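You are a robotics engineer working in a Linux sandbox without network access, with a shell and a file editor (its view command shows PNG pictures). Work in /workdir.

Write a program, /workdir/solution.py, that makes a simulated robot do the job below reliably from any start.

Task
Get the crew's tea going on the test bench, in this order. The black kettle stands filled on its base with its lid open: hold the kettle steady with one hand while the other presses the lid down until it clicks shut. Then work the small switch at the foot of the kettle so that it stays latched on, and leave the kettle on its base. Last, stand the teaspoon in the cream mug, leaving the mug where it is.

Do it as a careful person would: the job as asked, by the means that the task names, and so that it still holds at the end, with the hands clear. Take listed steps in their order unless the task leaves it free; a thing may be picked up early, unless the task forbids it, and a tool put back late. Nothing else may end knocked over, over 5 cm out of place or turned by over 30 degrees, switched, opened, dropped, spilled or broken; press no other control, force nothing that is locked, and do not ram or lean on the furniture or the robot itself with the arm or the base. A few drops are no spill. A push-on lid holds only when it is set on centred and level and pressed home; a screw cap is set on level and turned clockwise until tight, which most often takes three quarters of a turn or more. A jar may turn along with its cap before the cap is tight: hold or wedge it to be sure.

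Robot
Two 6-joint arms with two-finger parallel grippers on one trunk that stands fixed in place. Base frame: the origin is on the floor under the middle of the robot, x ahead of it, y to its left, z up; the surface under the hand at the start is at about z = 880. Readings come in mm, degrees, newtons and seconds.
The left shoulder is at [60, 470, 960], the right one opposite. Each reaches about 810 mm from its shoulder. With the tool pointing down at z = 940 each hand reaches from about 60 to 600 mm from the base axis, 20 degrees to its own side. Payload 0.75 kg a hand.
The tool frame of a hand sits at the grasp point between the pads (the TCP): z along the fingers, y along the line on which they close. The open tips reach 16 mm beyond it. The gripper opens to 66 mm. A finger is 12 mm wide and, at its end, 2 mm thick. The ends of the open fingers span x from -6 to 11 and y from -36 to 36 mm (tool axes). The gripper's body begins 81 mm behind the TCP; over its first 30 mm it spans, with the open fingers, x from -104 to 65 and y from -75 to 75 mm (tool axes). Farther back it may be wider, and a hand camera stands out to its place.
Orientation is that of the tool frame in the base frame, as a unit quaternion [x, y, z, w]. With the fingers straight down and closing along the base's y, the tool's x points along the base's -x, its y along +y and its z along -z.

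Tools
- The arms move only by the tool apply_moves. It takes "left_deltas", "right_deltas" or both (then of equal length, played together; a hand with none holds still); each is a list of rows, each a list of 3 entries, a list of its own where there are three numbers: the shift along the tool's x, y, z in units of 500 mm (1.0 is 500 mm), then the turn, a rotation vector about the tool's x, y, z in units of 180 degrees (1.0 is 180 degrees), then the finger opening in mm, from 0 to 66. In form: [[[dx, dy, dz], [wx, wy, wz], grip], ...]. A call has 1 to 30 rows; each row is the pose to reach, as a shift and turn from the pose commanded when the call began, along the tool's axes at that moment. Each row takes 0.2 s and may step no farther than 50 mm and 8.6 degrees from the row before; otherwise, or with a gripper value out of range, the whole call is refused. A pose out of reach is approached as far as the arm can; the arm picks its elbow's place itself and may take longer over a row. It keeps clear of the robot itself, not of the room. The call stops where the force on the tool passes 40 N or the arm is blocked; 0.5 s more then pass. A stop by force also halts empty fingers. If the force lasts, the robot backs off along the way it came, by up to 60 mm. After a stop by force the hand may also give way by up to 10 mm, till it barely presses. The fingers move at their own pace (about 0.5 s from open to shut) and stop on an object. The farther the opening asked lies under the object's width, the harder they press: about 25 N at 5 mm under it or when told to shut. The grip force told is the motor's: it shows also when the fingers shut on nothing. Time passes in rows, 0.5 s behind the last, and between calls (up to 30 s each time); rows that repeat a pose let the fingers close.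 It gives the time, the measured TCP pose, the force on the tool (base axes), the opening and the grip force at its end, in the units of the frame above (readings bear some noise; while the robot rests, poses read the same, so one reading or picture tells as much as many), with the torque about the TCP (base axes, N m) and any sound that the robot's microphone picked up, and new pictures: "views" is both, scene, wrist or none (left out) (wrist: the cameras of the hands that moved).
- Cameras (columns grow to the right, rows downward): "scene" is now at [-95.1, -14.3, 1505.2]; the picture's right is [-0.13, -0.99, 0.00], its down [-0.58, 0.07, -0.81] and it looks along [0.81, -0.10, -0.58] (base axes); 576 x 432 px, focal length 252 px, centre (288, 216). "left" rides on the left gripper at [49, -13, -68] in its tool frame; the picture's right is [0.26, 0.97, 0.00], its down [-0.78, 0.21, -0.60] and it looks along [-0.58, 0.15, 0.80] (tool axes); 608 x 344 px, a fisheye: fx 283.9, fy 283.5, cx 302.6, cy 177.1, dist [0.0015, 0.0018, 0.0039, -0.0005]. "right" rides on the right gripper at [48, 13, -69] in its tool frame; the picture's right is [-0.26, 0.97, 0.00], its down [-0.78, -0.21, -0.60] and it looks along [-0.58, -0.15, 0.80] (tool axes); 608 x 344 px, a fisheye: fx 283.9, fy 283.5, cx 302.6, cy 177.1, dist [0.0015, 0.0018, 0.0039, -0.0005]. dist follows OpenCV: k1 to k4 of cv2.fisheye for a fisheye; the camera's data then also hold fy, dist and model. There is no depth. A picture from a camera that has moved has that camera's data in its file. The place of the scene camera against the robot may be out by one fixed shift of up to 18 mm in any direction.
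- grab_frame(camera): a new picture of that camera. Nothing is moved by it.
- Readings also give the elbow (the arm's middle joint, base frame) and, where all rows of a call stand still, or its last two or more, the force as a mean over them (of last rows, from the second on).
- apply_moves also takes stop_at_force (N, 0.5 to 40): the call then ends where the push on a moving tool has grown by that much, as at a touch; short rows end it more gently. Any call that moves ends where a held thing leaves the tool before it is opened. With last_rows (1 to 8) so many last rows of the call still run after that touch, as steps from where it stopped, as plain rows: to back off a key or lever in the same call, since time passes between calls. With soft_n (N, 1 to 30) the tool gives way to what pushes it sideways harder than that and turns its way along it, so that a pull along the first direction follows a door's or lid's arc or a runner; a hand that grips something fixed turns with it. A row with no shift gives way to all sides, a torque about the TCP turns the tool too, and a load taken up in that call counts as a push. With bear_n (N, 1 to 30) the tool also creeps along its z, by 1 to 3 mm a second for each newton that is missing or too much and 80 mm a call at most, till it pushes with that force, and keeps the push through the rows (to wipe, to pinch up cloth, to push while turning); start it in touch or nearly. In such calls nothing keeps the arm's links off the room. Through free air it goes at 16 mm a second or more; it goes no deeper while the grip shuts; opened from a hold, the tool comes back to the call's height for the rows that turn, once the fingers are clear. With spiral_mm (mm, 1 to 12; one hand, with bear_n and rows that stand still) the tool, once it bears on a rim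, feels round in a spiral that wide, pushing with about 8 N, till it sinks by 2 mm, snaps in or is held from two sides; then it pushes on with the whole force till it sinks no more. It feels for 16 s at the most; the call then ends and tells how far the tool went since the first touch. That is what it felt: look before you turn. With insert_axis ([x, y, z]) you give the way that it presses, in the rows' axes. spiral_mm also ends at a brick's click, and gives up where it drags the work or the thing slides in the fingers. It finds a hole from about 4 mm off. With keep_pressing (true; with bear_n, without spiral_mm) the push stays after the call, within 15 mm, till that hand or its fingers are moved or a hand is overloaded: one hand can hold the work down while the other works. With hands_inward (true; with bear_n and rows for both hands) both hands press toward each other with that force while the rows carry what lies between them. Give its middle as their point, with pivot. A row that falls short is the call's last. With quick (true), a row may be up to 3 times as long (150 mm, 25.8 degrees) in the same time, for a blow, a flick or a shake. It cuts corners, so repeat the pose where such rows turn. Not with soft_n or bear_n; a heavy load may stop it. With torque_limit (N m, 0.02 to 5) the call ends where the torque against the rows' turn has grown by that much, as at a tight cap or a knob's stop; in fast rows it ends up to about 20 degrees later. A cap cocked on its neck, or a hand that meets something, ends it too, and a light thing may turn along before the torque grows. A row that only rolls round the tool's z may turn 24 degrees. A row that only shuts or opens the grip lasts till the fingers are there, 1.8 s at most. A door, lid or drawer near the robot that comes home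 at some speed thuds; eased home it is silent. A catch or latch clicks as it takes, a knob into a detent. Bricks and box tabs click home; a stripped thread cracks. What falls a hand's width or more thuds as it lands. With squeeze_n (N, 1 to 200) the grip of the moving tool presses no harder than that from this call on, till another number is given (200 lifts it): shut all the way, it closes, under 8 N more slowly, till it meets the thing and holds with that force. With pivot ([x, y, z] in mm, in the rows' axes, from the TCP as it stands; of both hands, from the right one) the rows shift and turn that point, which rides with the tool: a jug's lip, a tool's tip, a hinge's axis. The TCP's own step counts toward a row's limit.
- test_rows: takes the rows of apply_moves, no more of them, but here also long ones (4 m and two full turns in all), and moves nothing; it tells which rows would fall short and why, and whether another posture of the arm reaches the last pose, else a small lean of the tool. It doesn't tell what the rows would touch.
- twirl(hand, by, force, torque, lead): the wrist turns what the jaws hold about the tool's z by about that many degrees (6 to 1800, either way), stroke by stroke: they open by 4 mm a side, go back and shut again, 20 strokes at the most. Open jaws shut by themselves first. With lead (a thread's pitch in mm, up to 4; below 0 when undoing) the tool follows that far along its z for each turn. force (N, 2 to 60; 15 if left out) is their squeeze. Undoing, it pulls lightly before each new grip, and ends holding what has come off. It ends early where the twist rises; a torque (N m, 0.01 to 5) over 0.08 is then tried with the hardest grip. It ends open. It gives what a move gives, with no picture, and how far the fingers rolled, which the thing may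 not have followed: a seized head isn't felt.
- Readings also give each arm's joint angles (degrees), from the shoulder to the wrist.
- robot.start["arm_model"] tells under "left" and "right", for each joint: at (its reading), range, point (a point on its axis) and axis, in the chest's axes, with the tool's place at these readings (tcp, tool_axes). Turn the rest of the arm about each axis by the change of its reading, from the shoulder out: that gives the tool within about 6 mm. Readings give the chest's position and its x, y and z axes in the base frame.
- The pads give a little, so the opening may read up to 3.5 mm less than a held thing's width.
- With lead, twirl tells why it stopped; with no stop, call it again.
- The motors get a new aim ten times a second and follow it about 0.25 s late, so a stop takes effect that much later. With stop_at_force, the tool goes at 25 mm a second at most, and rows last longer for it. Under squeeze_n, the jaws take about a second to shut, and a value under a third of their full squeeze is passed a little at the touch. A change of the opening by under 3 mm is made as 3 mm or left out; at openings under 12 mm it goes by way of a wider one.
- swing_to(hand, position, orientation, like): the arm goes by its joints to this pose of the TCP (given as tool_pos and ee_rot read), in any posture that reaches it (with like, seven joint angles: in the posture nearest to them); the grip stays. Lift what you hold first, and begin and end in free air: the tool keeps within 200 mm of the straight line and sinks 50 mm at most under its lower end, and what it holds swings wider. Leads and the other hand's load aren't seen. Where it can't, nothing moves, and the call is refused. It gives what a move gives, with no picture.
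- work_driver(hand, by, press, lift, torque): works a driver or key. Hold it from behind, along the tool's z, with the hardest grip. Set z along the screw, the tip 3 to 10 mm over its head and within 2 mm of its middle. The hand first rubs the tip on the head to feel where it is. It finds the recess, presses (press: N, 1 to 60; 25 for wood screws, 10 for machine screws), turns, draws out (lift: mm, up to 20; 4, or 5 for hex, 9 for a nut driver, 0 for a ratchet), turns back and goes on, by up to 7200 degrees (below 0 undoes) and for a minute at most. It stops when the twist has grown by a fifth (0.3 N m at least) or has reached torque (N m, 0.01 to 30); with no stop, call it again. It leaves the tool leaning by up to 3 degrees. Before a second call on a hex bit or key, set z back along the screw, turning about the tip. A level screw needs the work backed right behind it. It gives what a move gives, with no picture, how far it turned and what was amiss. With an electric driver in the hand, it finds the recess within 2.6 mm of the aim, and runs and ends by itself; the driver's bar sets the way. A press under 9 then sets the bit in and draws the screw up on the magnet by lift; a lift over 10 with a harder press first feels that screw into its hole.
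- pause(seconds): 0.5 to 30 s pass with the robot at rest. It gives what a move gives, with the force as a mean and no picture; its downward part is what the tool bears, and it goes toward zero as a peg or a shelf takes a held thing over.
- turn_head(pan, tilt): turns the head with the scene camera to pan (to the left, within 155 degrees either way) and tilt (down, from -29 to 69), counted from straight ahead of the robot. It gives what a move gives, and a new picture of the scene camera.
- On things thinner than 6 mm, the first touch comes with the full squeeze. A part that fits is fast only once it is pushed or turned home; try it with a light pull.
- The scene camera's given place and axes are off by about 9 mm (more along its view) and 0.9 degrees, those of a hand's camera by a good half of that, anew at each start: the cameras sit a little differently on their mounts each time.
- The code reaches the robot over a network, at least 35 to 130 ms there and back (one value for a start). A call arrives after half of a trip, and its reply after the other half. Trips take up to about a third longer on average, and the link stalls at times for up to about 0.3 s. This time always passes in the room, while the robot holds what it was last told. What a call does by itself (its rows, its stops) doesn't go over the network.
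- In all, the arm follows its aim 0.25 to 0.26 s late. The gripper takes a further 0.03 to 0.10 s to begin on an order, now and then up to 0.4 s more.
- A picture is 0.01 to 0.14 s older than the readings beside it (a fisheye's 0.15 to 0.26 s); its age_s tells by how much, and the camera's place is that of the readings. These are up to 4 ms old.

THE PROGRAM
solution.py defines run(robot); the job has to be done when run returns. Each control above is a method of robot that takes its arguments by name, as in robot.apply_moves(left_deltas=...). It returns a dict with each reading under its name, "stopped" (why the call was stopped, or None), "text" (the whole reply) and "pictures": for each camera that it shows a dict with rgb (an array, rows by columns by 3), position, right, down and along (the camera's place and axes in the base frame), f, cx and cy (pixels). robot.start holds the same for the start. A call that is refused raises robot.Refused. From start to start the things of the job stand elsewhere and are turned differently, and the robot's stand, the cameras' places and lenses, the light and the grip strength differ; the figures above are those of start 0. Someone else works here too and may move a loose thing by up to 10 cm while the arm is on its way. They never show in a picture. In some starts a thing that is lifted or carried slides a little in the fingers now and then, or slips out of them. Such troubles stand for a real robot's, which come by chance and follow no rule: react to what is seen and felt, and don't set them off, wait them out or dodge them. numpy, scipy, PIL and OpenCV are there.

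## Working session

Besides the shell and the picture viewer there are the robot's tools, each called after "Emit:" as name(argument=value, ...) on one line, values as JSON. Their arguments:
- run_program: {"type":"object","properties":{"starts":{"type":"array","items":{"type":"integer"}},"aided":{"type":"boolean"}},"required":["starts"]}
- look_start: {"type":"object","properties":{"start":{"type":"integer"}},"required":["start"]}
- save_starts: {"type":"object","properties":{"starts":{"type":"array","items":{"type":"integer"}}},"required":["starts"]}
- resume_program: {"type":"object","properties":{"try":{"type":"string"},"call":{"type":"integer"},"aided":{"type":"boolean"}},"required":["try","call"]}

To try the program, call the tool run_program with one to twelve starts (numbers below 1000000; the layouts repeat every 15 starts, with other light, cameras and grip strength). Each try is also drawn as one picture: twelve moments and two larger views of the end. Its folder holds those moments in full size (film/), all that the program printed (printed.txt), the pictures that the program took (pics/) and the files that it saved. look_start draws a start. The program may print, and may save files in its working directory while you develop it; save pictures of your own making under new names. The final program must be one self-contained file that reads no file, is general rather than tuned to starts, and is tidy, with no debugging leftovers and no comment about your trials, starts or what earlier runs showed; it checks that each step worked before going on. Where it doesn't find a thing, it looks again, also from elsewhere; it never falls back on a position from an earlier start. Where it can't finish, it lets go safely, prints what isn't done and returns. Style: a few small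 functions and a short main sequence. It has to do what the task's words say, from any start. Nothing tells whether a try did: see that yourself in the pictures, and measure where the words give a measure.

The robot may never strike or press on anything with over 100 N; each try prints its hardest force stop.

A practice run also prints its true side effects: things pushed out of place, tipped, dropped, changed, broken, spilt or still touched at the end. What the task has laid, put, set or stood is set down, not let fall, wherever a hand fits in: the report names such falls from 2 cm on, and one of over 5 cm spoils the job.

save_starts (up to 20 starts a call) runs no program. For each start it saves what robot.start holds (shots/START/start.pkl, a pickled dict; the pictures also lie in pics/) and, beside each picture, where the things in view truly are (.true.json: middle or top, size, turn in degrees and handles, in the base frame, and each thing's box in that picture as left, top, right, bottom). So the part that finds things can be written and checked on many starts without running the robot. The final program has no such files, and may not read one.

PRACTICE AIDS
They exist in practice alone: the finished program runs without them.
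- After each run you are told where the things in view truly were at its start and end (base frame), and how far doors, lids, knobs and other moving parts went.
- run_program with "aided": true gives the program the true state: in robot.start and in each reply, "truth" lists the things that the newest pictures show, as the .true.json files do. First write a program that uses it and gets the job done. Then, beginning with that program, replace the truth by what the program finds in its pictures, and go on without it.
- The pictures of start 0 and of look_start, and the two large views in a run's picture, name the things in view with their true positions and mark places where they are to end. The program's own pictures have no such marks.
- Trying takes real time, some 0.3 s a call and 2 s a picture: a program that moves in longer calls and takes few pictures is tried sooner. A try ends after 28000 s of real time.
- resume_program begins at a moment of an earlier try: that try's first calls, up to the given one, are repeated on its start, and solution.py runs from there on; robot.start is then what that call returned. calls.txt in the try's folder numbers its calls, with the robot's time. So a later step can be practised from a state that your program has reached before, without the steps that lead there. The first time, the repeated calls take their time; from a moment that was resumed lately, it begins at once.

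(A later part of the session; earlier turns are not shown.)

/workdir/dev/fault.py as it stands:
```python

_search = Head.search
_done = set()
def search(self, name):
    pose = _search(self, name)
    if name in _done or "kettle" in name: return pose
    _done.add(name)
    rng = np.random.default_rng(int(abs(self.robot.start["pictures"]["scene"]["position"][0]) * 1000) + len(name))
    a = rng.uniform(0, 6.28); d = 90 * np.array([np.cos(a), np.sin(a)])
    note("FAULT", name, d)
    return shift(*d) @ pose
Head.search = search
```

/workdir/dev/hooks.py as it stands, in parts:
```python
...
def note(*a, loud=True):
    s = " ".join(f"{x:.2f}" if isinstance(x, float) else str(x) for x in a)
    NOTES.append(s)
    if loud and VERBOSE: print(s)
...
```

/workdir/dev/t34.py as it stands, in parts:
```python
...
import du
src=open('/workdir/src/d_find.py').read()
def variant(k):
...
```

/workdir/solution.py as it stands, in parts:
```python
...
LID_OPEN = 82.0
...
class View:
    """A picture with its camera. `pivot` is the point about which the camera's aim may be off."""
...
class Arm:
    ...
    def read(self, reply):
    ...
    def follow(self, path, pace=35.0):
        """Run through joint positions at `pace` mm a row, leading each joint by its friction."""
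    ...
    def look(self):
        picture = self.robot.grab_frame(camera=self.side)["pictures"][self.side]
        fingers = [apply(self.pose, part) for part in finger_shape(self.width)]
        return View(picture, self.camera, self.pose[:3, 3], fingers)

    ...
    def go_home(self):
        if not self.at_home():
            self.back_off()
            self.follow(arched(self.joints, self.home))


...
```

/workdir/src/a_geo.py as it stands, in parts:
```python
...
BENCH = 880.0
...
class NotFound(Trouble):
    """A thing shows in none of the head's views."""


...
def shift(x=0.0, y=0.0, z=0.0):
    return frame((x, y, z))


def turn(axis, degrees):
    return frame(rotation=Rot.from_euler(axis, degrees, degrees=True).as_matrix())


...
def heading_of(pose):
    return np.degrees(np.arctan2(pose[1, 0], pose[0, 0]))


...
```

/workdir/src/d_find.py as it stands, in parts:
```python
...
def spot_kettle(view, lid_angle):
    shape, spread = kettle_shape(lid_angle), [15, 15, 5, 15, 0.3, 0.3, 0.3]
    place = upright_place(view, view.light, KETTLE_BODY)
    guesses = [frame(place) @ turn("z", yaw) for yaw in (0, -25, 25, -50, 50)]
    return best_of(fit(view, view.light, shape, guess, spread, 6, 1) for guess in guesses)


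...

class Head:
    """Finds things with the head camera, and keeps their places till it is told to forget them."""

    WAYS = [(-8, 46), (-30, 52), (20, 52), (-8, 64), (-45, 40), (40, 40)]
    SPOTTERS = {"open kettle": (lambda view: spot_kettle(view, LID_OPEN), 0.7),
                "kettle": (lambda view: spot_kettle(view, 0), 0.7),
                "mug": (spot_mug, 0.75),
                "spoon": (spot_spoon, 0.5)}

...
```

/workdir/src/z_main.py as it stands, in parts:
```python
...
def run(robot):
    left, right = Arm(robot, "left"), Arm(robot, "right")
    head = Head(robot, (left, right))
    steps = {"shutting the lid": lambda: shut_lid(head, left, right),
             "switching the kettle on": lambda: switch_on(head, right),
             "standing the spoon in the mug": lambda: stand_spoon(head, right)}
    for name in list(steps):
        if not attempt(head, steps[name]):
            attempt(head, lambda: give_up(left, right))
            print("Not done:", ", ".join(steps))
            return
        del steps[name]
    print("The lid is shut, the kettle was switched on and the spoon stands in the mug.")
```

```bash
cd /workdir && cp -r src /tmp/src_v4 && python3 - <<'E'
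p='src/d_find.py'; s=open(p).read()
old=s[s.index('class Head:'):]
new='''class Survey:
    """Finds things on the bench, and keeps their places till it is told to forget them."""

    HEAD_WAYS = [(-8, 46), (-30, 52), (20, 52), (-8, 64)]
    SPOTTERS = {"open kettle": (lambda view: spot_kettle(view, LID_OPEN), 0.7),
                "kettle": (lambda view: spot_kettle(view, 0), 0.7),
                "mug": (spot_mug, 0.75),
                "spoon": (spot_spoon, 0.5)}

    def __init__(self, robot, left, right):
        self.robot, self.left, self.right, self.places = robot, left, right, {}

    def views(self):
        """Pictures by the head, with the arms out of its sight, then by the hands from either side."""
        self.left.go_home()
        self.right.go_home()
        for pan, tilt in self.HEAD_WAYS:
            yield View(self.robot.turn_head(pan=pan, tilt=tilt)["pictures"]["scene"])
        for arm, swing in ((self.right, 30), (self.right, 60), (self.left, -45)):
            arm.follow([arm.home + [swing, 0, 0, 0, 0, 0]])
            view = arm.look()
            arm.follow([arm.home])
            yield view

    def search(self, name):
        spot, enough = self.SPOTTERS[name]
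        for view in self.views():
            pose, match = spot(view)
            note("survey", name, pose[:3, 3], round(heading_of(pose)), round(float(match), 2))  #dbg
            if match >= enough:
                return shift(*pose[:2, 3], BENCH) @ turn("z", heading_of(pose))
        raise NotFound(f"the {name} was not found")

    def find(self, name):
        if name not in self.places:
            self.places[name] = self.search(name)
        return self.places[name]

    def forget(self):
        self.places.clear()


'''
open(p,'w').write(s.replace(old,new))
import re
for p in ('src/f_kettle.py','src/g_spoon.py','src/z_main.py'):
    s=open(p).read(); s=s.replace('Head(robot, (left, right))','Survey(robot, left, right)'); s=re.sub(r'\bhead\b','survey',s); open(p,'w').write(s)
p='src/a_geo.py'; s=open(p).read(); s=s.replace("A thing shows in none of the head's views.","A thing shows in none of the views."); open(p,'w').write(s)
E
sed -i 's/Head\./Survey./g' dev/fault.py; grep -n "survey" src/[fgz]*.py | head -30; dev/build.sh; echo "Survey.HEAD_WAYS = []" >> solution.py
```

```text
src/f_kettle.py:64:def shut_lid(survey, left, right):
src/f_kettle.py:69:    kettle = hold_kettle(right, survey.find("open kettle"))
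src/f_kettle.py:89:def switch_on(survey, arm):
src/f_kettle.py:91:    kettle = survey.find("kettle")
src/f_kettle.py:93:        survey.find("mug")
src/f_kettle.py:94:        survey.find("spoon")
src/g_spoon.py:266:def stand_spoon(survey, arm):
src/g_spoon.py:267:    kettle, mug = survey.find("kettle"), survey.find("mug")
src/g_spoon.py:269:        take_spoon(arm, survey.find("spoon"), kettle, mug)
src/z_main.py:3:def attempt(survey, step):
src/z_main.py:9:        except (Trouble, survey.robot.Refused) as trouble:
src/z_main.py:12:            survey.forget()
src/z_main.py:27:    survey = Survey(robot, left, right)
src/z_main.py:28:    steps = {"shutting the lid": lambda: shut_lid(survey, left, right),
src/z_main.py:29:             "switching the kettle on": lambda: switch_on(survey, right),
src/z_main.py:30:             "standing the spoon in the mug": lambda: stand_spoon(survey, right)}
src/z_main.py:32:        if not attempt(survey, steps[name]):
src/z_main.py:33:            attempt(survey, lambda: give_up(left, right))
1036 solution.py
```

Emit:
run_program(starts=[64,67,78], aided=true)

```text
start 64: the program ran to its end; ended at 18 s after 9 calls; force stops 0; side effects: none; picture: runs/030_start64/film.png
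truly, at the start (base frame, mm): kettle middle [370.0, 69.0, 994.0], turned -90.0 degrees; kettle lid middle [371.0, 47.0, 1152.0], turned to 81.7 degrees (shut 0.0, open 82.0); kettle switch middle [273.0, 45.0, 918.0], turned to 0.0 degrees (shut 0.0, open 14.0); teaspoon middle [310.0, -215.0, 887.0], turned -70.0 degrees; mug middle [411.0, -138.0, 927.0], turned -95.0 degrees; heat gun trigger middle [528.0, 444.0, 907.0], slid to -0.0 (shut 0.0, open 4.0); heat gun middle [549.0, 414.0, 908.0], turned -90.0 degrees; lid middle [610.0, -630.0, 1023.0], turned -90.0 degrees; chain link middle [564.0, -431.0, 890.0], turned to 0.0 degrees (shut -50.0, open 50.0); chain link middle [567.0, -415.0, 890.0], turned to -0.0 degrees (shut -50.0, open 50.0); chain offcut middle [572.0, -392.0, 890.0], turned -101.0 degrees; chain link middle [576.0, -369.0, 890.0], turned to -0.0 degrees (shut -50.0, open 50.0); piston middle [510.0, 700.0, 902.0], turned -90.0 degrees; brake fluid bottle middle [610.0, -630.0, 954.0], turned -90.0 degrees; tool battery pack middle [580.0, 290.0, 911.0], turned -86.0 degrees; fairing fastener middle [540.0, -264.0, 886.0], turned -62.0 degrees
truly, at the end (base frame, mm): kettle middle [370.0, 69.0, 994.0], turned -90.0 degrees; kettle lid middle [371.0, 47.0, 1152.0], turned to 81.7 degrees (shut 0.0, open 82.0); kettle switch middle [273.0, 45.0, 918.0], turned to 0.0 degrees (shut 0.0, open 14.0); teaspoon middle [310.0, -215.0, 887.0], turned -70.0 degrees; mug middle [411.0, -138.0, 927.0], turned -95.0 degrees; heat gun trigger middle [528.0, 444.0, 907.0], slid to -0.0 (shut 0.0, open 4.0); heat gun middle [549.0, 414.0, 908.0], turned -90.0 degrees; lid middle [610.0, -630.0, 1023.0], turned -90.0 degrees; chain link middle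 [564.0, -431.0, 890.0], turned to 0.0 degrees (shut -50.0, open 50.0); chain link middle [567.0, -415.0, 890.0], turned to -0.0 degrees (shut -50.0, open 50.0); chain offcut middle [572.0, -392.0, 890.0], turned -101.0 degrees; chain link middle [576.0, -369.0, 890.0], turned to -0.0 degrees (shut -50.0, open 50.0); piston middle [510.0, 700.0, 902.0], turned -90.0 degrees; brake fluid bottle middle [610.0, -630.0, 954.0], turned -90.0 degrees; fairing fastener middle [540.0, -264.0, 886.0], turned -62.0 degrees; tool battery pack middle [580.0, 290.0, 911.0], turned -86.0 degrees
truly, parts that move: kettle lid turns from 0 (shut) to 82 (open) degrees: 81.7 at the start, 81.7 to 81.7 on the way, 81.7 at the end; kettle switch turns from 0 (shut) to 14 (open) degrees: 0 at the start, 0 to 0 on the way, 0 at the end; heat gun trigger slides from 0 (shut) to 4 (open) mm: -0 at the start, -0 to -0 on the way, -0 at the end; chain link turns from -50 (shut) to 50 (open) degrees: 0 at the start, 0 to 0 on the way, 0 at the end; chain link turns from -50 (shut) to 50 (open) degrees: -0 at the start, -0 to -0 on the way, -0 at the end; chain link turns from -50 (shut) to 50 (open) degrees: -0 at the start, -0 to -0 on the way, -0 at the end
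solution.py:283: RuntimeWarning: Mean of empty slice.
  scores.append(np.clip(rise / 0.45, -1, 1).mean(1) * within)
  ret = um.true_divide(
the open kettle was not found
Not done: shutting the lid, switching the kettle on, standing the spoon in the mug

start 67: the program ran to its end; ended at 83 s after 40 calls; force stops 0; side effects: none; picture: runs/030_start67/film.png
truly, at the start (base frame, mm): kettle middle [370.0, 119.0, 994.0], turned -90.0 degrees; kettle lid middle [371.0, 97.0, 1152.0], turned to 81.7 degrees (shut 0.0, open 82.0); kettle switch middle [273.0, 95.0, 918.0], turned to 0.0 degrees (shut 0.0, open 14.0); teaspoon middle [362.0, -87.0, 887.0], turned -160.0 degrees; mug middle [394.0, -253.0, 927.0], turned -168.0 degrees; heat gun trigger middle [528.0, 494.0, 907.0], slid to -0.0 (shut 0.0, open 4.0); heat gun middle [549.0, 464.0, 908.0], turned -90.0 degrees; lid middle [610.0, -580.0, 1023.0], turned -90.0 degrees; chain link middle [564.0, -381.0, 890.0], turned to 0.0 degrees (shut -50.0, open 50.0); brake fluid bottle middle [610.0, -580.0, 954.0], turned -90.0 degrees; chain link middle [567.0, -365.0, 890.0], turned to -0.0 degrees (shut -50.0, open 50.0); tool battery pack middle [580.0, 340.0, 911.0], turned -86.0 degrees; workshop rag middle [500.0, -690.0, 883.0], its own corners [[420.0, -629.0, 881.0], [420.0, -635.0, 883.0], [423.0, -635.0, 884.0], [427.0, -630.0, 886.0]], 27% lying open; chain offcut middle [572.0, -342.0, 890.0], turned -101.0 degrees; chain link middle [576.0, -319.0, 890.0], turned to -0.0 degrees (shut -50.0, open 50.0); kettle base middle [370.0, 150.0, 891.0], turned -90.0 degrees
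truly, at the end (base frame, mm): kettle middle [373.0, 117.0, 994.0], turned -90.0 degrees; kettle lid middle [373.0, 145.0, 1095.0], turned to -0.0 degrees (shut 0.0, open 82.0); kettle switch middle [277.0, 93.0, 918.0], turned to 0.0 degrees (shut 0.0, open 14.0); teaspoon middle [362.0, -87.0, 887.0], turned -160.0 degrees; mug middle [394.0, -253.0, 927.0], turned -168.0 degrees; heat gun trigger middle [528.0, 494.0, 907.0], slid to -0.0 (shut 0.0, open 4.0); heat gun middle [549.0, 464.0, 908.0], turned -90.0 degrees; lid middle [610.0, -580.0, 1023.0], turned -90.0 degrees; chain link middle [564.0, -381.0, 890.0], turned to 0.0 degrees (shut -50.0, open 50.0); brake fluid bottle middle [610.0, -580.0, 954.0], turned -90.0 degrees; chain link middle [567.0, -365.0, 890.0], turned to -0.0 degrees (shut -50.0, open 50.0); chain offcut middle [572.0, -342.0, 890.0], turned -101.0 degrees; workshop rag middle [500.0, -690.0, 883.0], its own corners [[420.0, -629.0, 881.0], [420.0, -635.0, 883.0], [423.0, -635.0, 884.0], [427.0, -630.0, 886.0]], 27% lying open; tool battery pack middle [580.0, 340.0, 911.0], turned -86.0 degrees; chain link middle [576.0, -319.0, 890.0], turned to -0.0 degrees (shut -50.0, open 50.0); sample cup middle [640.0, -480.0, 903.0], turned -90.0 degrees
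truly, parts that move: kettle lid turns from 0 (shut) to 82 (open) degrees: 81.7 at the start, -0 to 82 on the way, -0 at the end; kettle switch turns from 0 (shut) to 14 (open) degrees: 0 at the start, 0 to 0 on the way, 0 at the end; heat gun trigger slides from 0 (shut) to 4 (open) mm: -0 at the start, -0 to -0 on the way, -0 at the end; chain link turns from -50 (shut) to 50 (open) degrees: 0 at the start, 0 to 0 on the way, 0 at the end; chain link turns from -50 (shut) to 50 (open) degrees: -0 at the start, -0 to -0 on the way, -0 at the end; chain link turns from -50 (shut) to 50 (open) degrees: -0 at the start, -0 to -0 on the way, -0 at the end; chain link turns from -50 (shut) to 50 (open) degrees: -0 at the start, -0 to -0 on the way, -0 at the end
solution.py:283: RuntimeWarning: Mean of empty slice.
  scores.append(np.clip(rise / 0.45, -1, 1).mean(1) * within)
  ret = um.true_divide(
the left hand was stopped: stopped in row 5 (left hand): the held thing left the tool; the commanded pose is now the measured one
the kettle was not found
Not done: switching the kettle on, standing the spoon in the mug

start 78: the program ran to its end; ended at 19 s after 9 calls; force stops 0; side effects: none; picture: runs/030_start78/film.png
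truly, at the start (base frame, mm): kettle middle [520.0, 19.0, 994.0], turned -90.0 degrees; kettle lid middle [521.0, -3.0, 1152.0], turned to 81.7 degrees (shut 0.0, open 82.0); kettle switch middle [423.0, -5.0, 918.0], turned to 0.0 degrees (shut 0.0, open 14.0); teaspoon middle [386.0, -207.0, 887.0], turned -64.0 degrees; mug middle [547.0, -329.0, 927.0], turned -82.0 degrees
truly, at the end (base frame, mm): kettle middle [520.0, 19.0, 994.0], turned -90.0 degrees; kettle lid middle [521.0, -3.0, 1152.0], turned to 81.7 degrees (shut 0.0, open 82.0); kettle switch middle [423.0, -5.0, 918.0], turned to 0.0 degrees (shut 0.0, open 14.0); teaspoon middle [386.0, -207.0, 887.0], turned -64.0 degrees; mug middle [547.0, -329.0, 927.0], turned -82.0 degrees
truly, parts that move: kettle lid turns from 0 (shut) to 82 (open) degrees: 81.7 at the start, 81.7 to 81.7 on the way, 81.7 at the end; kettle switch turns from 0 (shut) to 14 (open) degrees: 0 at the start, 0 to 0 on the way, 0 at the end
solution.py:283: RuntimeWarning: Mean of empty slice.
  scores.append(np.clip(rise / 0.45, -1, 1).mean(1) * within)
  ret = um.true_divide(
the open kettle was not found
Not done: shutting the lid, switching the kettle on, standing the spoon in the mug
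```

```bash
cd /workdir; ls; ls src; wc -l src/*.py; cat dev/build.sh
```

```text
__pycache__
dev
pics
runs
shots
solution.py
src
start0
summ.py
a_geo.py
b_shapes.py
c_vis.py
d_find.py
e_arm.py
f_kettle.py
g_spoon.py
z_main.py
   90 src/a_geo.py
   42 src/b_shapes.py
  137 src/c_vis.py
  131 src/d_find.py
  156 src/e_arm.py
  111 src/f_kettle.py
  288 src/g_spoon.py
   39 src/z_main.py
  994 total
#!/bin/bash
# build.sh [final|peek|...]
cd /workdir
if [ "$1" = final ]; then cat src/*.py | grep -v '#dbg' > solution.py
else cat src/*.py dev/hooks.py > solution.py; [ "$1" = peek ] && echo "PEEK = True" >> solution.py; fi
python3 -m py_compile solution.py && wc -l solution.py
```

```bash
cd /workdir; cat src/a_*.py src/b_*.py
```

```text
"""Shut the kettle's lid, switch the kettle on and stand the teaspoon in the mug.

Units are mm and degrees; poses are 4x4 matrices in the base frame. The fingers lie some way from
where the motors read them, so each thing is measured again by the hand's own camera as it nears.
"""
from contextlib import suppress

import cv2
import numpy as np
from scipy.ndimage import map_coordinates, maximum_filter
from scipy.optimize import least_squares
from scipy.spatial.transform import Rotation as Rot

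BENCH = 880.0
UP = np.array([0.0, 0.0, 1.0])


class Trouble(Exception):
    """A step could not be carried out."""


class NotFound(Trouble):
    """A thing shows in none of the views."""


# ---------------------------------------------------------------- geometry

def unit(v):
    return v / (np.linalg.norm(v, axis=-1, keepdims=True) + 1e-12)


def frame(position=(0, 0, 0), rotation=np.eye(3)):
    pose = np.eye(4)
    pose[:3, :3], pose[:3, 3] = rotation, position
    return pose


def shift(x=0.0, y=0.0, z=0.0):
    return frame((x, y, z))


def turn(axis, degrees):
    return frame(rotation=Rot.from_euler(axis, degrees, degrees=True).as_matrix())


def aim(heading, dip, roll):
    """Tool pointing to `heading` and `dip` below level; at roll 0 its camera is underneath."""
    return turn("z", heading) @ turn("y", dip + 90) @ turn("z", roll)


def apply(pose, points):
    return np.asarray(points, float) @ pose[:3, :3].T + pose[:3, 3]


def heading_of(pose):
    return np.degrees(np.arctan2(pose[1, 0], pose[0, 0]))


def levelled(pose, point=(0, 0, 0)):
    """The pose set upright about one of its own points."""
    return frame(apply(pose, point)) @ turn("z", heading_of(pose)) @ frame(-np.array(point))


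def gap(a, b):
    """Distance and angle between two poses."""
    return np.linalg.norm(a[:3, 3] - b[:3, 3]), np.degrees(Rot.from_matrix(a[:3, :3].T @ b[:3, :3]).magnitude())


def between(a, b, part):
    spin = Rot.from_matrix(a[:3, :3].T @ b[:3, :3]).as_rotvec()
    return frame(a[:3, 3] + part * (b - a)[:3, 3], a[:3, :3] @ Rot.from_rotvec(part * spin).as_matrix())


def best_of(scored):
    return max(scored, key=lambda pair: pair[1])


def ring(radius, z, y=0.0, n=48):
    a = np.linspace(0, 2 * np.pi, n, endpoint=False)
    return np.c_[radius * np.cos(a), y + radius * np.sin(a), np.full(n, z)]


def lathe(*profile, y=0.0):
    return np.vstack([ring(radius, z, y) for radius, z in profile])


def box(xs, ys, zs):
    return np.array([[x, y, z] for x in xs for y in ys for z in zs], float)


# ---------------------------------------------------------------- shapes, as lists of convex parts

BALL = np.vstack([ring(np.cos(a), np.sin(a), n=16) for a in np.radians(range(-80, 81, 20))])

# The kettle's frame is on the bench under its axis, with the handle toward -y.
KETTLE_BODY = [lathe((89.5, 0), (89.5, 25)), lathe((78.3, 24), (70.1, 118), (58.4, 212))]
HANDLE_LINE = [(-55, 194), (-97, 197), (-115, 190), (-123, 171), (-127, 86), (-119, 68), (-100, 60), (-68, 60)]
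HANDLE_GRIP = np.array([0.0, -124.0, 160.0])
SWITCH = turn("z", 210)
SWITCH_TOP = np.array([116.0, 0.0, 41.0])
HINGE = shift(0, -62, 215)
LID_OPEN = 82.0
KNOB = np.array([0.0, 75.0, 22.5])

MUG_RADIUS, MUG_HEIGHT, MUG_FLOOR = 39.0, 95.0, 5.0
MUG = [lathe((MUG_RADIUS - 3, 0), (MUG_RADIUS, 5), (MUG_RADIUS, MUG_HEIGHT))]

# The spoon's frame is on the bench under its middle, with the bowl toward +x.
SPOON_KNOTS = [BALL * [4, half_width, 1.1] + [x, 0, z] for x, z, half_width in
               ((-66, 1.2, 4.3), (-50, 1.5, 4.2), (-15, 7.3, 3.7), (14, 10.6, 2.8), (26, 6, 2.8))]
SPOON_BOWL, SPOON_TIP, SPOON_END = np.array([46.5, 0.0, 6.0]), np.array([70.0, 0.0, 6.0]), -70.0
SPOON = [lathe((1, 0), (0.75, -4), (0.3, -6)) * [23.5, 14.7, 1] + SPOON_BOWL,
         *(np.vstack(pair) for pair in zip(SPOON_KNOTS, SPOON_KNOTS[1:]))]


def kettle_shape(lid_angle):
    spout = np.array([[0, 80.6, 212], [25, 54, 212], [-25, 54, 212], [0, 60, 170]])
    handle = [np.vstack([11 * BALL + [0, *a], 11 * BALL + [0, *b]]) for a, b in zip(HANDLE_LINE, HANDLE_LINE[1:])]
    switch = [box([97.6, 127.3], [-12.8, 12.8], [38.8, 41.2]), box([70, 100], [-7, 7], [35, 41])]
    dome = np.minimum(lathe((58, -0.4), (58, 2.2), (46.3, 5.2), (34.7, 7.6), (5, 11.5), y=62.6), [99, 104, 99])
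    skirt = np.minimum(lathe((51.4, -7), (51.4, 0.6), y=62.6), [99, 102, 99])
    lid = [apply(HINGE @ turn("x", lid_angle), part) for part in (dome, skirt, BALL * [12, 12, 5.8] + KNOB)]
    return [*KETTLE_BODY, spout, *handle, *(apply(SWITCH, part) for part in switch), *lid]


def finger_shape(opening):
    """The two fingertips, then the two finger roots, in the tool frame."""
    tip = np.array([[16.0, 48.0, -14.0], [8.4, 33.6, 16.5], [-1.2, 33.1, 15.8], [-14.9, 36.7, -24.0]])
    root = np.vstack([tip[[0, 3]], box([-26, 22], [42, 68], [-45, -70]), [[20, 66, -28], [30, 41, -50], [30, 41, -66]]])
    return [(part + [0, opening / 2 - 33, 0]) * [1, side, 1] for part in (tip, root) for side in (-1, 1)]
```

```bash
cd /workdir; cat src/c_*.py src/d_*.py
```

```text
# ---------------------------------------------------------------- fitting shapes to pictures

class View:
    """A picture with its camera. `pivot` is the point about which the camera's aim may be off."""

    def __init__(self, picture, offset=(0, 0, 0), pivot=None, hiders=()):
        self.lens = picture
        self.axes = Rot.from_matrix(np.c_[picture["right"], picture["down"], picture["along"]]).as_matrix()
        self.eye = picture["position"] + self.axes @ offset
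        self.pivot = self.eye if pivot is None else pivot
        self.hiders = hiders
        self.f = picture["f"]
        self.colour = np.log(picture["rgb"].astype(np.float32) + 12)
        self.light = cv2.GaussianBlur(self.colour.max(2), (0, 0), 0.8)
        warmth = cv2.GaussianBlur(self.colour[..., 0] - self.colour[..., 2], (0, 0), 1.0)
        self.not_cream = 2 * abs(warmth - np.median(warmth) - 0.14) - self.light

    def pixels(self, rays):
        x, y, z = np.moveaxis(rays @ self.axes, -1, 0)
        lens = self.lens
        if "dist" in lens:
            r = np.hypot(x, y) + 1e-9
            t = np.arctan2(r, z)
            scale = np.where(t < 1.03, t * np.polyval([*lens["dist"][::-1], 1], t * t) / r, np.nan)
        else:
            scale = 1 / np.where(z > 0, z, np.nan)
        return lens["cx"] + self.f * x * scale, lens["cy"] + lens.get("fy", self.f) * y * scale

    def sample(self, image, rays):
        u, v = self.pixels(rays)
        return map_coordinates(image, np.nan_to_num([v, u], nan=-9), order=1, cval=np.nan)

    def contrast(self, image, rays, normals, width):
        """How much the image rises across an outline, from `width` pixels inside to as many outside."""
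        across = normals * width / self.f
        return np.nan_to_num(self.sample(image, rays + across) - self.sample(image, rays - across))

    def edges(self, image, rays, normals, reach):
        """Offset and height of the best rising edge within `reach` pixels of each outline point."""
        offsets = np.arange(-reach - 1, reach + 1.1, 0.5) / self.f
        line = self.sample(image, rays[:, None] + offsets[:, None] * normals[:, None])
        rise, offsets = line[:, 4:] - line[:, :-4], offsets[2:-2]
        seen = np.isfinite(rise[:, len(offsets) // 2])
        rise = np.nan_to_num(rise)
        best = (rise * (1 - 0.5 * (offsets / offsets[-1]) ** 2)).argmax(1)
        return offsets[best], rise[np.arange(len(best)), best], seen


def cone(rays):
    """Corner rays and outward wall normals of the cone of sight around a convex part."""
    axis = unit(unit(rays).mean(0))
    side = unit(np.cross(axis, [0.31, 0.53, 0.79]))
    flat = rays @ np.c_[side, np.cross(axis, side)] / np.maximum(rays @ axis, 1)[:, None]
    corners = rays[cv2.convexHull(flat.astype(np.float32), returnPoints=False).ravel()]
    walls = unit(np.cross(corners, np.roll(corners, -1, 0)))
    return corners, -walls * np.sign(walls @ axis)[:, None]


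def outline(view, shape, pose, step=0.015):
    """Points and outward normals along the visible silhouette of a shape."""
    cones = [cone(apply(pose, part) - view.eye) for part in shape]
    covers = [(walls, -0.001) for _, walls in cones] + [(cone(part - view.eye)[1], 0.02) for part in view.hiders]
    points, normals = [], []
    for i, (corners, walls) in enumerate(cones):
        ends = np.roll(corners, -1, 0)
        run = np.r_[0, np.cumsum(np.linalg.norm(unit(ends) - unit(corners), axis=1))]
        at = np.interp(np.arange(step / 2, run[-1], step), run, np.arange(len(run)))
        k = at.astype(int)
        rays = corners[k] + (at - k)[:, None] * (ends - corners)[k]
        free = np.ones(len(k), bool)
        for cover, margin in covers[:i] + covers[i + 1:]:
            free &= (unit(rays) @ cover.T).max(1) > margin
        points.append(view.eye + rays[free])
        normals.append(walls[k][free])
    return np.vstack(points), np.vstack(normals)


def nudged(pose, change, pivot):
    """A pose after a shift (3 numbers), a turn about its own z (1) and a tilt about the pivot (3)."""
    tilt = frame(pivot, Rot.from_rotvec(np.radians(change[4:])).as_matrix()) @ frame(-pivot)
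    return tilt @ frame(change[:3]) @ pose @ turn("z", change[3])


def refine(view, image, shape, guess, spread, change):
    """Pull the outline onto the edges near it. Gives the change, and which points in sight match."""
    for reach in (12, 8, 5, 3, 2):
        pose = nudged(guess, change, view.pivot)
        points, normals = outline(view, shape, pose)
        offsets, rise, seen = view.edges(image, unit(points - view.eye), normals, reach)
        own = apply(np.linalg.inv(pose), points)
        weight = np.clip(rise / 0.12, 0, 1) * seen

        def misfit(c):
            rays = unit(apply(nudged(guess, c, view.pivot), own) - view.eye)
            off = (np.sum(rays * normals, 1) - offsets) * view.f / max(reach / 4, 0.7)
            return np.r_[0.5 * weight * np.sign(off) * np.sqrt(np.log1p(off ** 2)), c / spread]

        change = least_squares(misfit, change, x_scale=spread, max_nfev=12).x
    return change, ((weight > 0.5) & (abs(offsets) * view.f <= 1.5))[seen]


def fit(view, image, shape, guess, spread, search=60, tries=3):
    """Pose of a shape that is dark in `image`, near a guess, and the share of its outline that matches."""
    spread = np.array(spread, float)
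    points, normals = outline(view, shape, guess, step=0.025)
    if len(points) < 12:
        return guess, 0.0
    rays, middle = unit(points - view.eye), points.mean(0) - view.eye
    side = unit(np.cross(middle, view.axes[:, 0]))
    grid = np.arange(-search, search + 1, 3) / view.f
    spins = np.stack(np.meshgrid(grid, grid), -1) @ [side, unit(np.cross(middle, side))]
    rise = view.contrast(image, rays + np.cross(spins[:, :, None], rays), normals, 4)
    score = np.clip(rise / 0.36, -0.3, 1).sum(-1)
    starts = [np.r_[np.cross(spins[peak], middle), 0, 0, 0, 0] for peak in peaks(score, tries)]
    results = [refine(view, image, shape, guess, spread, start) for start in starts]
    change, matches = max(results, key=lambda r: r[1].sum() - np.sum((r[0] / spread) ** 2))
    return nudged(guess, change, view.pivot), matches.sum() / max(len(matches), 20)


def peaks(score, count):
    tops = [tuple(at) for at in np.argwhere(score == maximum_filter(score, 5))]
    return sorted(tops, key=lambda at: -score[at])[:count]


def camera_offset(picture, tool):
    """Where a hand camera really sits, along its own axes, as told by the open fingertips."""
    fingers = finger_shape(66)
    roots = [apply(tool, root + [0, 0, 7]) for root in fingers[2:]]

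    def improved(offset, search):
        view = View(picture, offset, hiders=roots)
        seen, match = fit(view, view.light / 3, fingers[:2], tool, [6, 6, 6, 0.01, 0.01, 0.01, 0.01], search, 2)
        return offset + view.axes.T @ (tool - seen)[:3, 3], match

    return best_of(improved(improved([0, 0, depth], 48)[0], 3) for depth in range(-15, 16, 5))


# ---------------------------------------------------------------- finding the things

def upright_place(view, image, shape):
    """The place on the bench, within the arms' range, that best matches a round upright shape."""
    spins = Rot.from_euler("z", np.arange(-75, 75, 0.6)[:, None], degrees=True).as_matrix()
    places, scores = [], []
    for distance in range(250, 1000, 8):
        rays_to = np.array([distance, 0, BENCH - view.eye[2]])
        points, normals = outline(view, shape, frame(view.eye + rays_to))
        rise = view.contrast(image, unit(points - view.eye) @ spins.swapaxes(1, 2), normals @ spins.swapaxes(1, 2), 2)
        place = view.eye + spins @ rays_to
        within = (abs(place[:, 0] - 430) < 270) & (abs(place[:, 1]) < 600)
        places.append(place)
        scores.append(np.clip(rise / 0.45, -1, 1).mean(1) * within)
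    i, j = peaks(np.array(scores), 1)[0]
    return places[i][j]


def spot_kettle(view, lid_angle):
    shape, spread = kettle_shape(lid_angle), [15, 15, 5, 15, 0.3, 0.3, 0.3]
    place = upright_place(view, view.light, KETTLE_BODY)
    guesses = [frame(place) @ turn("z", yaw) for yaw in (0, -25, 25, -50, 50)]
    return best_of(fit(view, view.light, shape, guess, spread, 6, 1) for guess in guesses)


def spot_mug(view):
    place = upright_place(view, view.not_cream, MUG)
    return fit(view, view.not_cream, MUG, frame(place), [15, 15, 5, 0.01, 0.3, 0.3, 0.3], 3, 1)


def spoon_stencils(heading, cell):
    """Masks of the bowl, the handle and the bare bench around them, as seen from above."""
    grid = np.arange(-90, 90.1, cell)
    x, y = np.moveaxis(np.stack(np.meshgrid(grid, grid, indexing="ij"), -1) @ turn("z", heading)[:2, :2], -1, 0)

    def bowl(grow):
        return np.hypot((x - 47) / (23 + grow), y / (14.5 + grow)) < 1

    def handle(grow):
        return (abs(x + 23) < 47 + grow) & (abs(y) < 2.6 + grow)

    around = (bowl(13) | handle(13)) & ~(bowl(5) | handle(6))
    return [mask / np.float32(mask.sum()) for mask in (bowl(-1), handle(0), around)]


def against_ground(colour, size):
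    """Brightness, redness and yellowness of a picture, and their medians over patches of some size."""
    red, green, blue = np.moveaxis(colour, -1, 0)
    layers = np.nan_to_num(np.dstack([(red + green + blue) / 3 - 4, 6 * (red - green), 3 * (green - blue)]))
    return layers, (cv2.medianBlur(np.clip(layers * 64 + 128.5, 0, 255).astype(np.uint8), size) - 128.0) / 64


def not_metal(view):
    """An image in which bright metal on the bench is dark."""
    layers, ground = against_ground(cv2.GaussianBlur(view.colour, (0, 0), 0.7), 61)
    marks = abs(layers - ground)[..., 0] / 0.3 + np.maximum(layers - ground, 0)[..., 1] / 0.4
    marks = cv2.morphologyEx(np.minimum(marks, 1), cv2.MORPH_CLOSE, np.ones((3, 3)))
    return -0.5 * cv2.GaussianBlur(marks, (0, 0), 0.7)


def metal_marks(view, places):
    """For a grid of places: how much each looks like bright metal, and how much unlike bare bench."""
    colour = np.dstack([view.sample(view.colour[..., k], places - view.eye) for k in range(3)])
    seen = np.isfinite(colour[..., 0])
    layers, ground = against_ground(colour, 31)
    marks = np.clip(abs(layers - ground)[..., 0] / 0.2, 0, 1) + np.clip((layers - ground)[..., 1] / 0.3, -0.5, 1)
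    plain = seen & (layers[..., 0] > 0.3) & (cv2.blur(abs(marks), (15, 15)) < 0.4)
    off = layers - (np.median(ground[plain], 0) if plain.any() else 9)
    off[..., 0] = np.maximum(off[..., 0], off[..., 0] / 2)  # what is darker may be a shadow
    foreign = np.clip(np.linalg.norm(off, axis=2) / 0.3 - 1, 0, 1)
    return np.float32(marks / 2 * seen), np.float32(np.maximum(foreign, 0.5 * ~seen))


def spot_spoon(view, middle=(430, 0), half=(290, 620), cell=2.0):
    """The spoon's pose (x toward its bowl) within a rectangle on the bench, and how well it matches."""
    xs, ys = (np.arange(m - h, m + h, cell) for m, h in zip(middle, half))
    places = np.stack(np.meshgrid(xs, ys, [BENCH + 7], indexing="ij"), -1)[:, :, 0]
    marks, foreign = metal_marks(view, places)
    best = (frame(), -1.0)
    for heading in range(0, 360, 4):
        masks = spoon_stencils(heading, cell)
        bowl, handle, around = (cv2.filter2D(a, -1, b) for a, b in zip((marks, marks, abs(marks) + foreign), masks))
        score = (np.minimum(bowl, 2.5 * handle) + np.minimum(bowl, handle)) / 2 - around
        at = np.unravel_index(score.argmax(), score.shape)
        if score[at] > best[1]:
            best = (frame(places[at] - 7 * UP) @ turn("z", heading), score[at])
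    return best


class Survey:
    """Finds things on the bench, and keeps their places till it is told to forget them."""

    HEAD_WAYS = [(-8, 46), (-30, 52), (20, 52), (-8, 64)]
    SPOTTERS = {"open kettle": (lambda view: spot_kettle(view, LID_OPEN), 0.7),
                "kettle": (lambda view: spot_kettle(view, 0), 0.7),
                "mug": (spot_mug, 0.75),
                "spoon": (spot_spoon, 0.5)}

    def __init__(self, robot, left, right):
        self.robot, self.left, self.right, self.places = robot, left, right, {}

    def views(self):
        """Pictures by the head, with the arms out of its sight, then by the hands from either side."""
        self.left.go_home()
        self.right.go_home()
        for pan, tilt in self.HEAD_WAYS:
            yield View(self.robot.turn_head(pan=pan, tilt=tilt)["pictures"]["scene"])
        for arm, swing in ((self.right, 30), (self.right, 60), (self.left, -45)):
            arm.follow([arm.home + [swing, 0, 0, 0, 0, 0]])
            view = arm.look()
            arm.follow([arm.home])
            yield view

    def search(self, name):
        spot, enough = self.SPOTTERS[name]
        for view in self.views():
            pose, match = spot(view)
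            note("survey", name, pose[:3, 3], round(heading_of(pose)), round(float(match), 2))  #dbg
            if match >= enough:
                return shift(*pose[:2, 3], BENCH) @ turn("z", heading_of(pose))
        raise NotFound(f"the {name} was not found")

    def find(self, name):
        if name not in self.places:
            self.places[name] = self.search(name)
        return self.places[name]

    def forget(self):
        self.places.clear()
```

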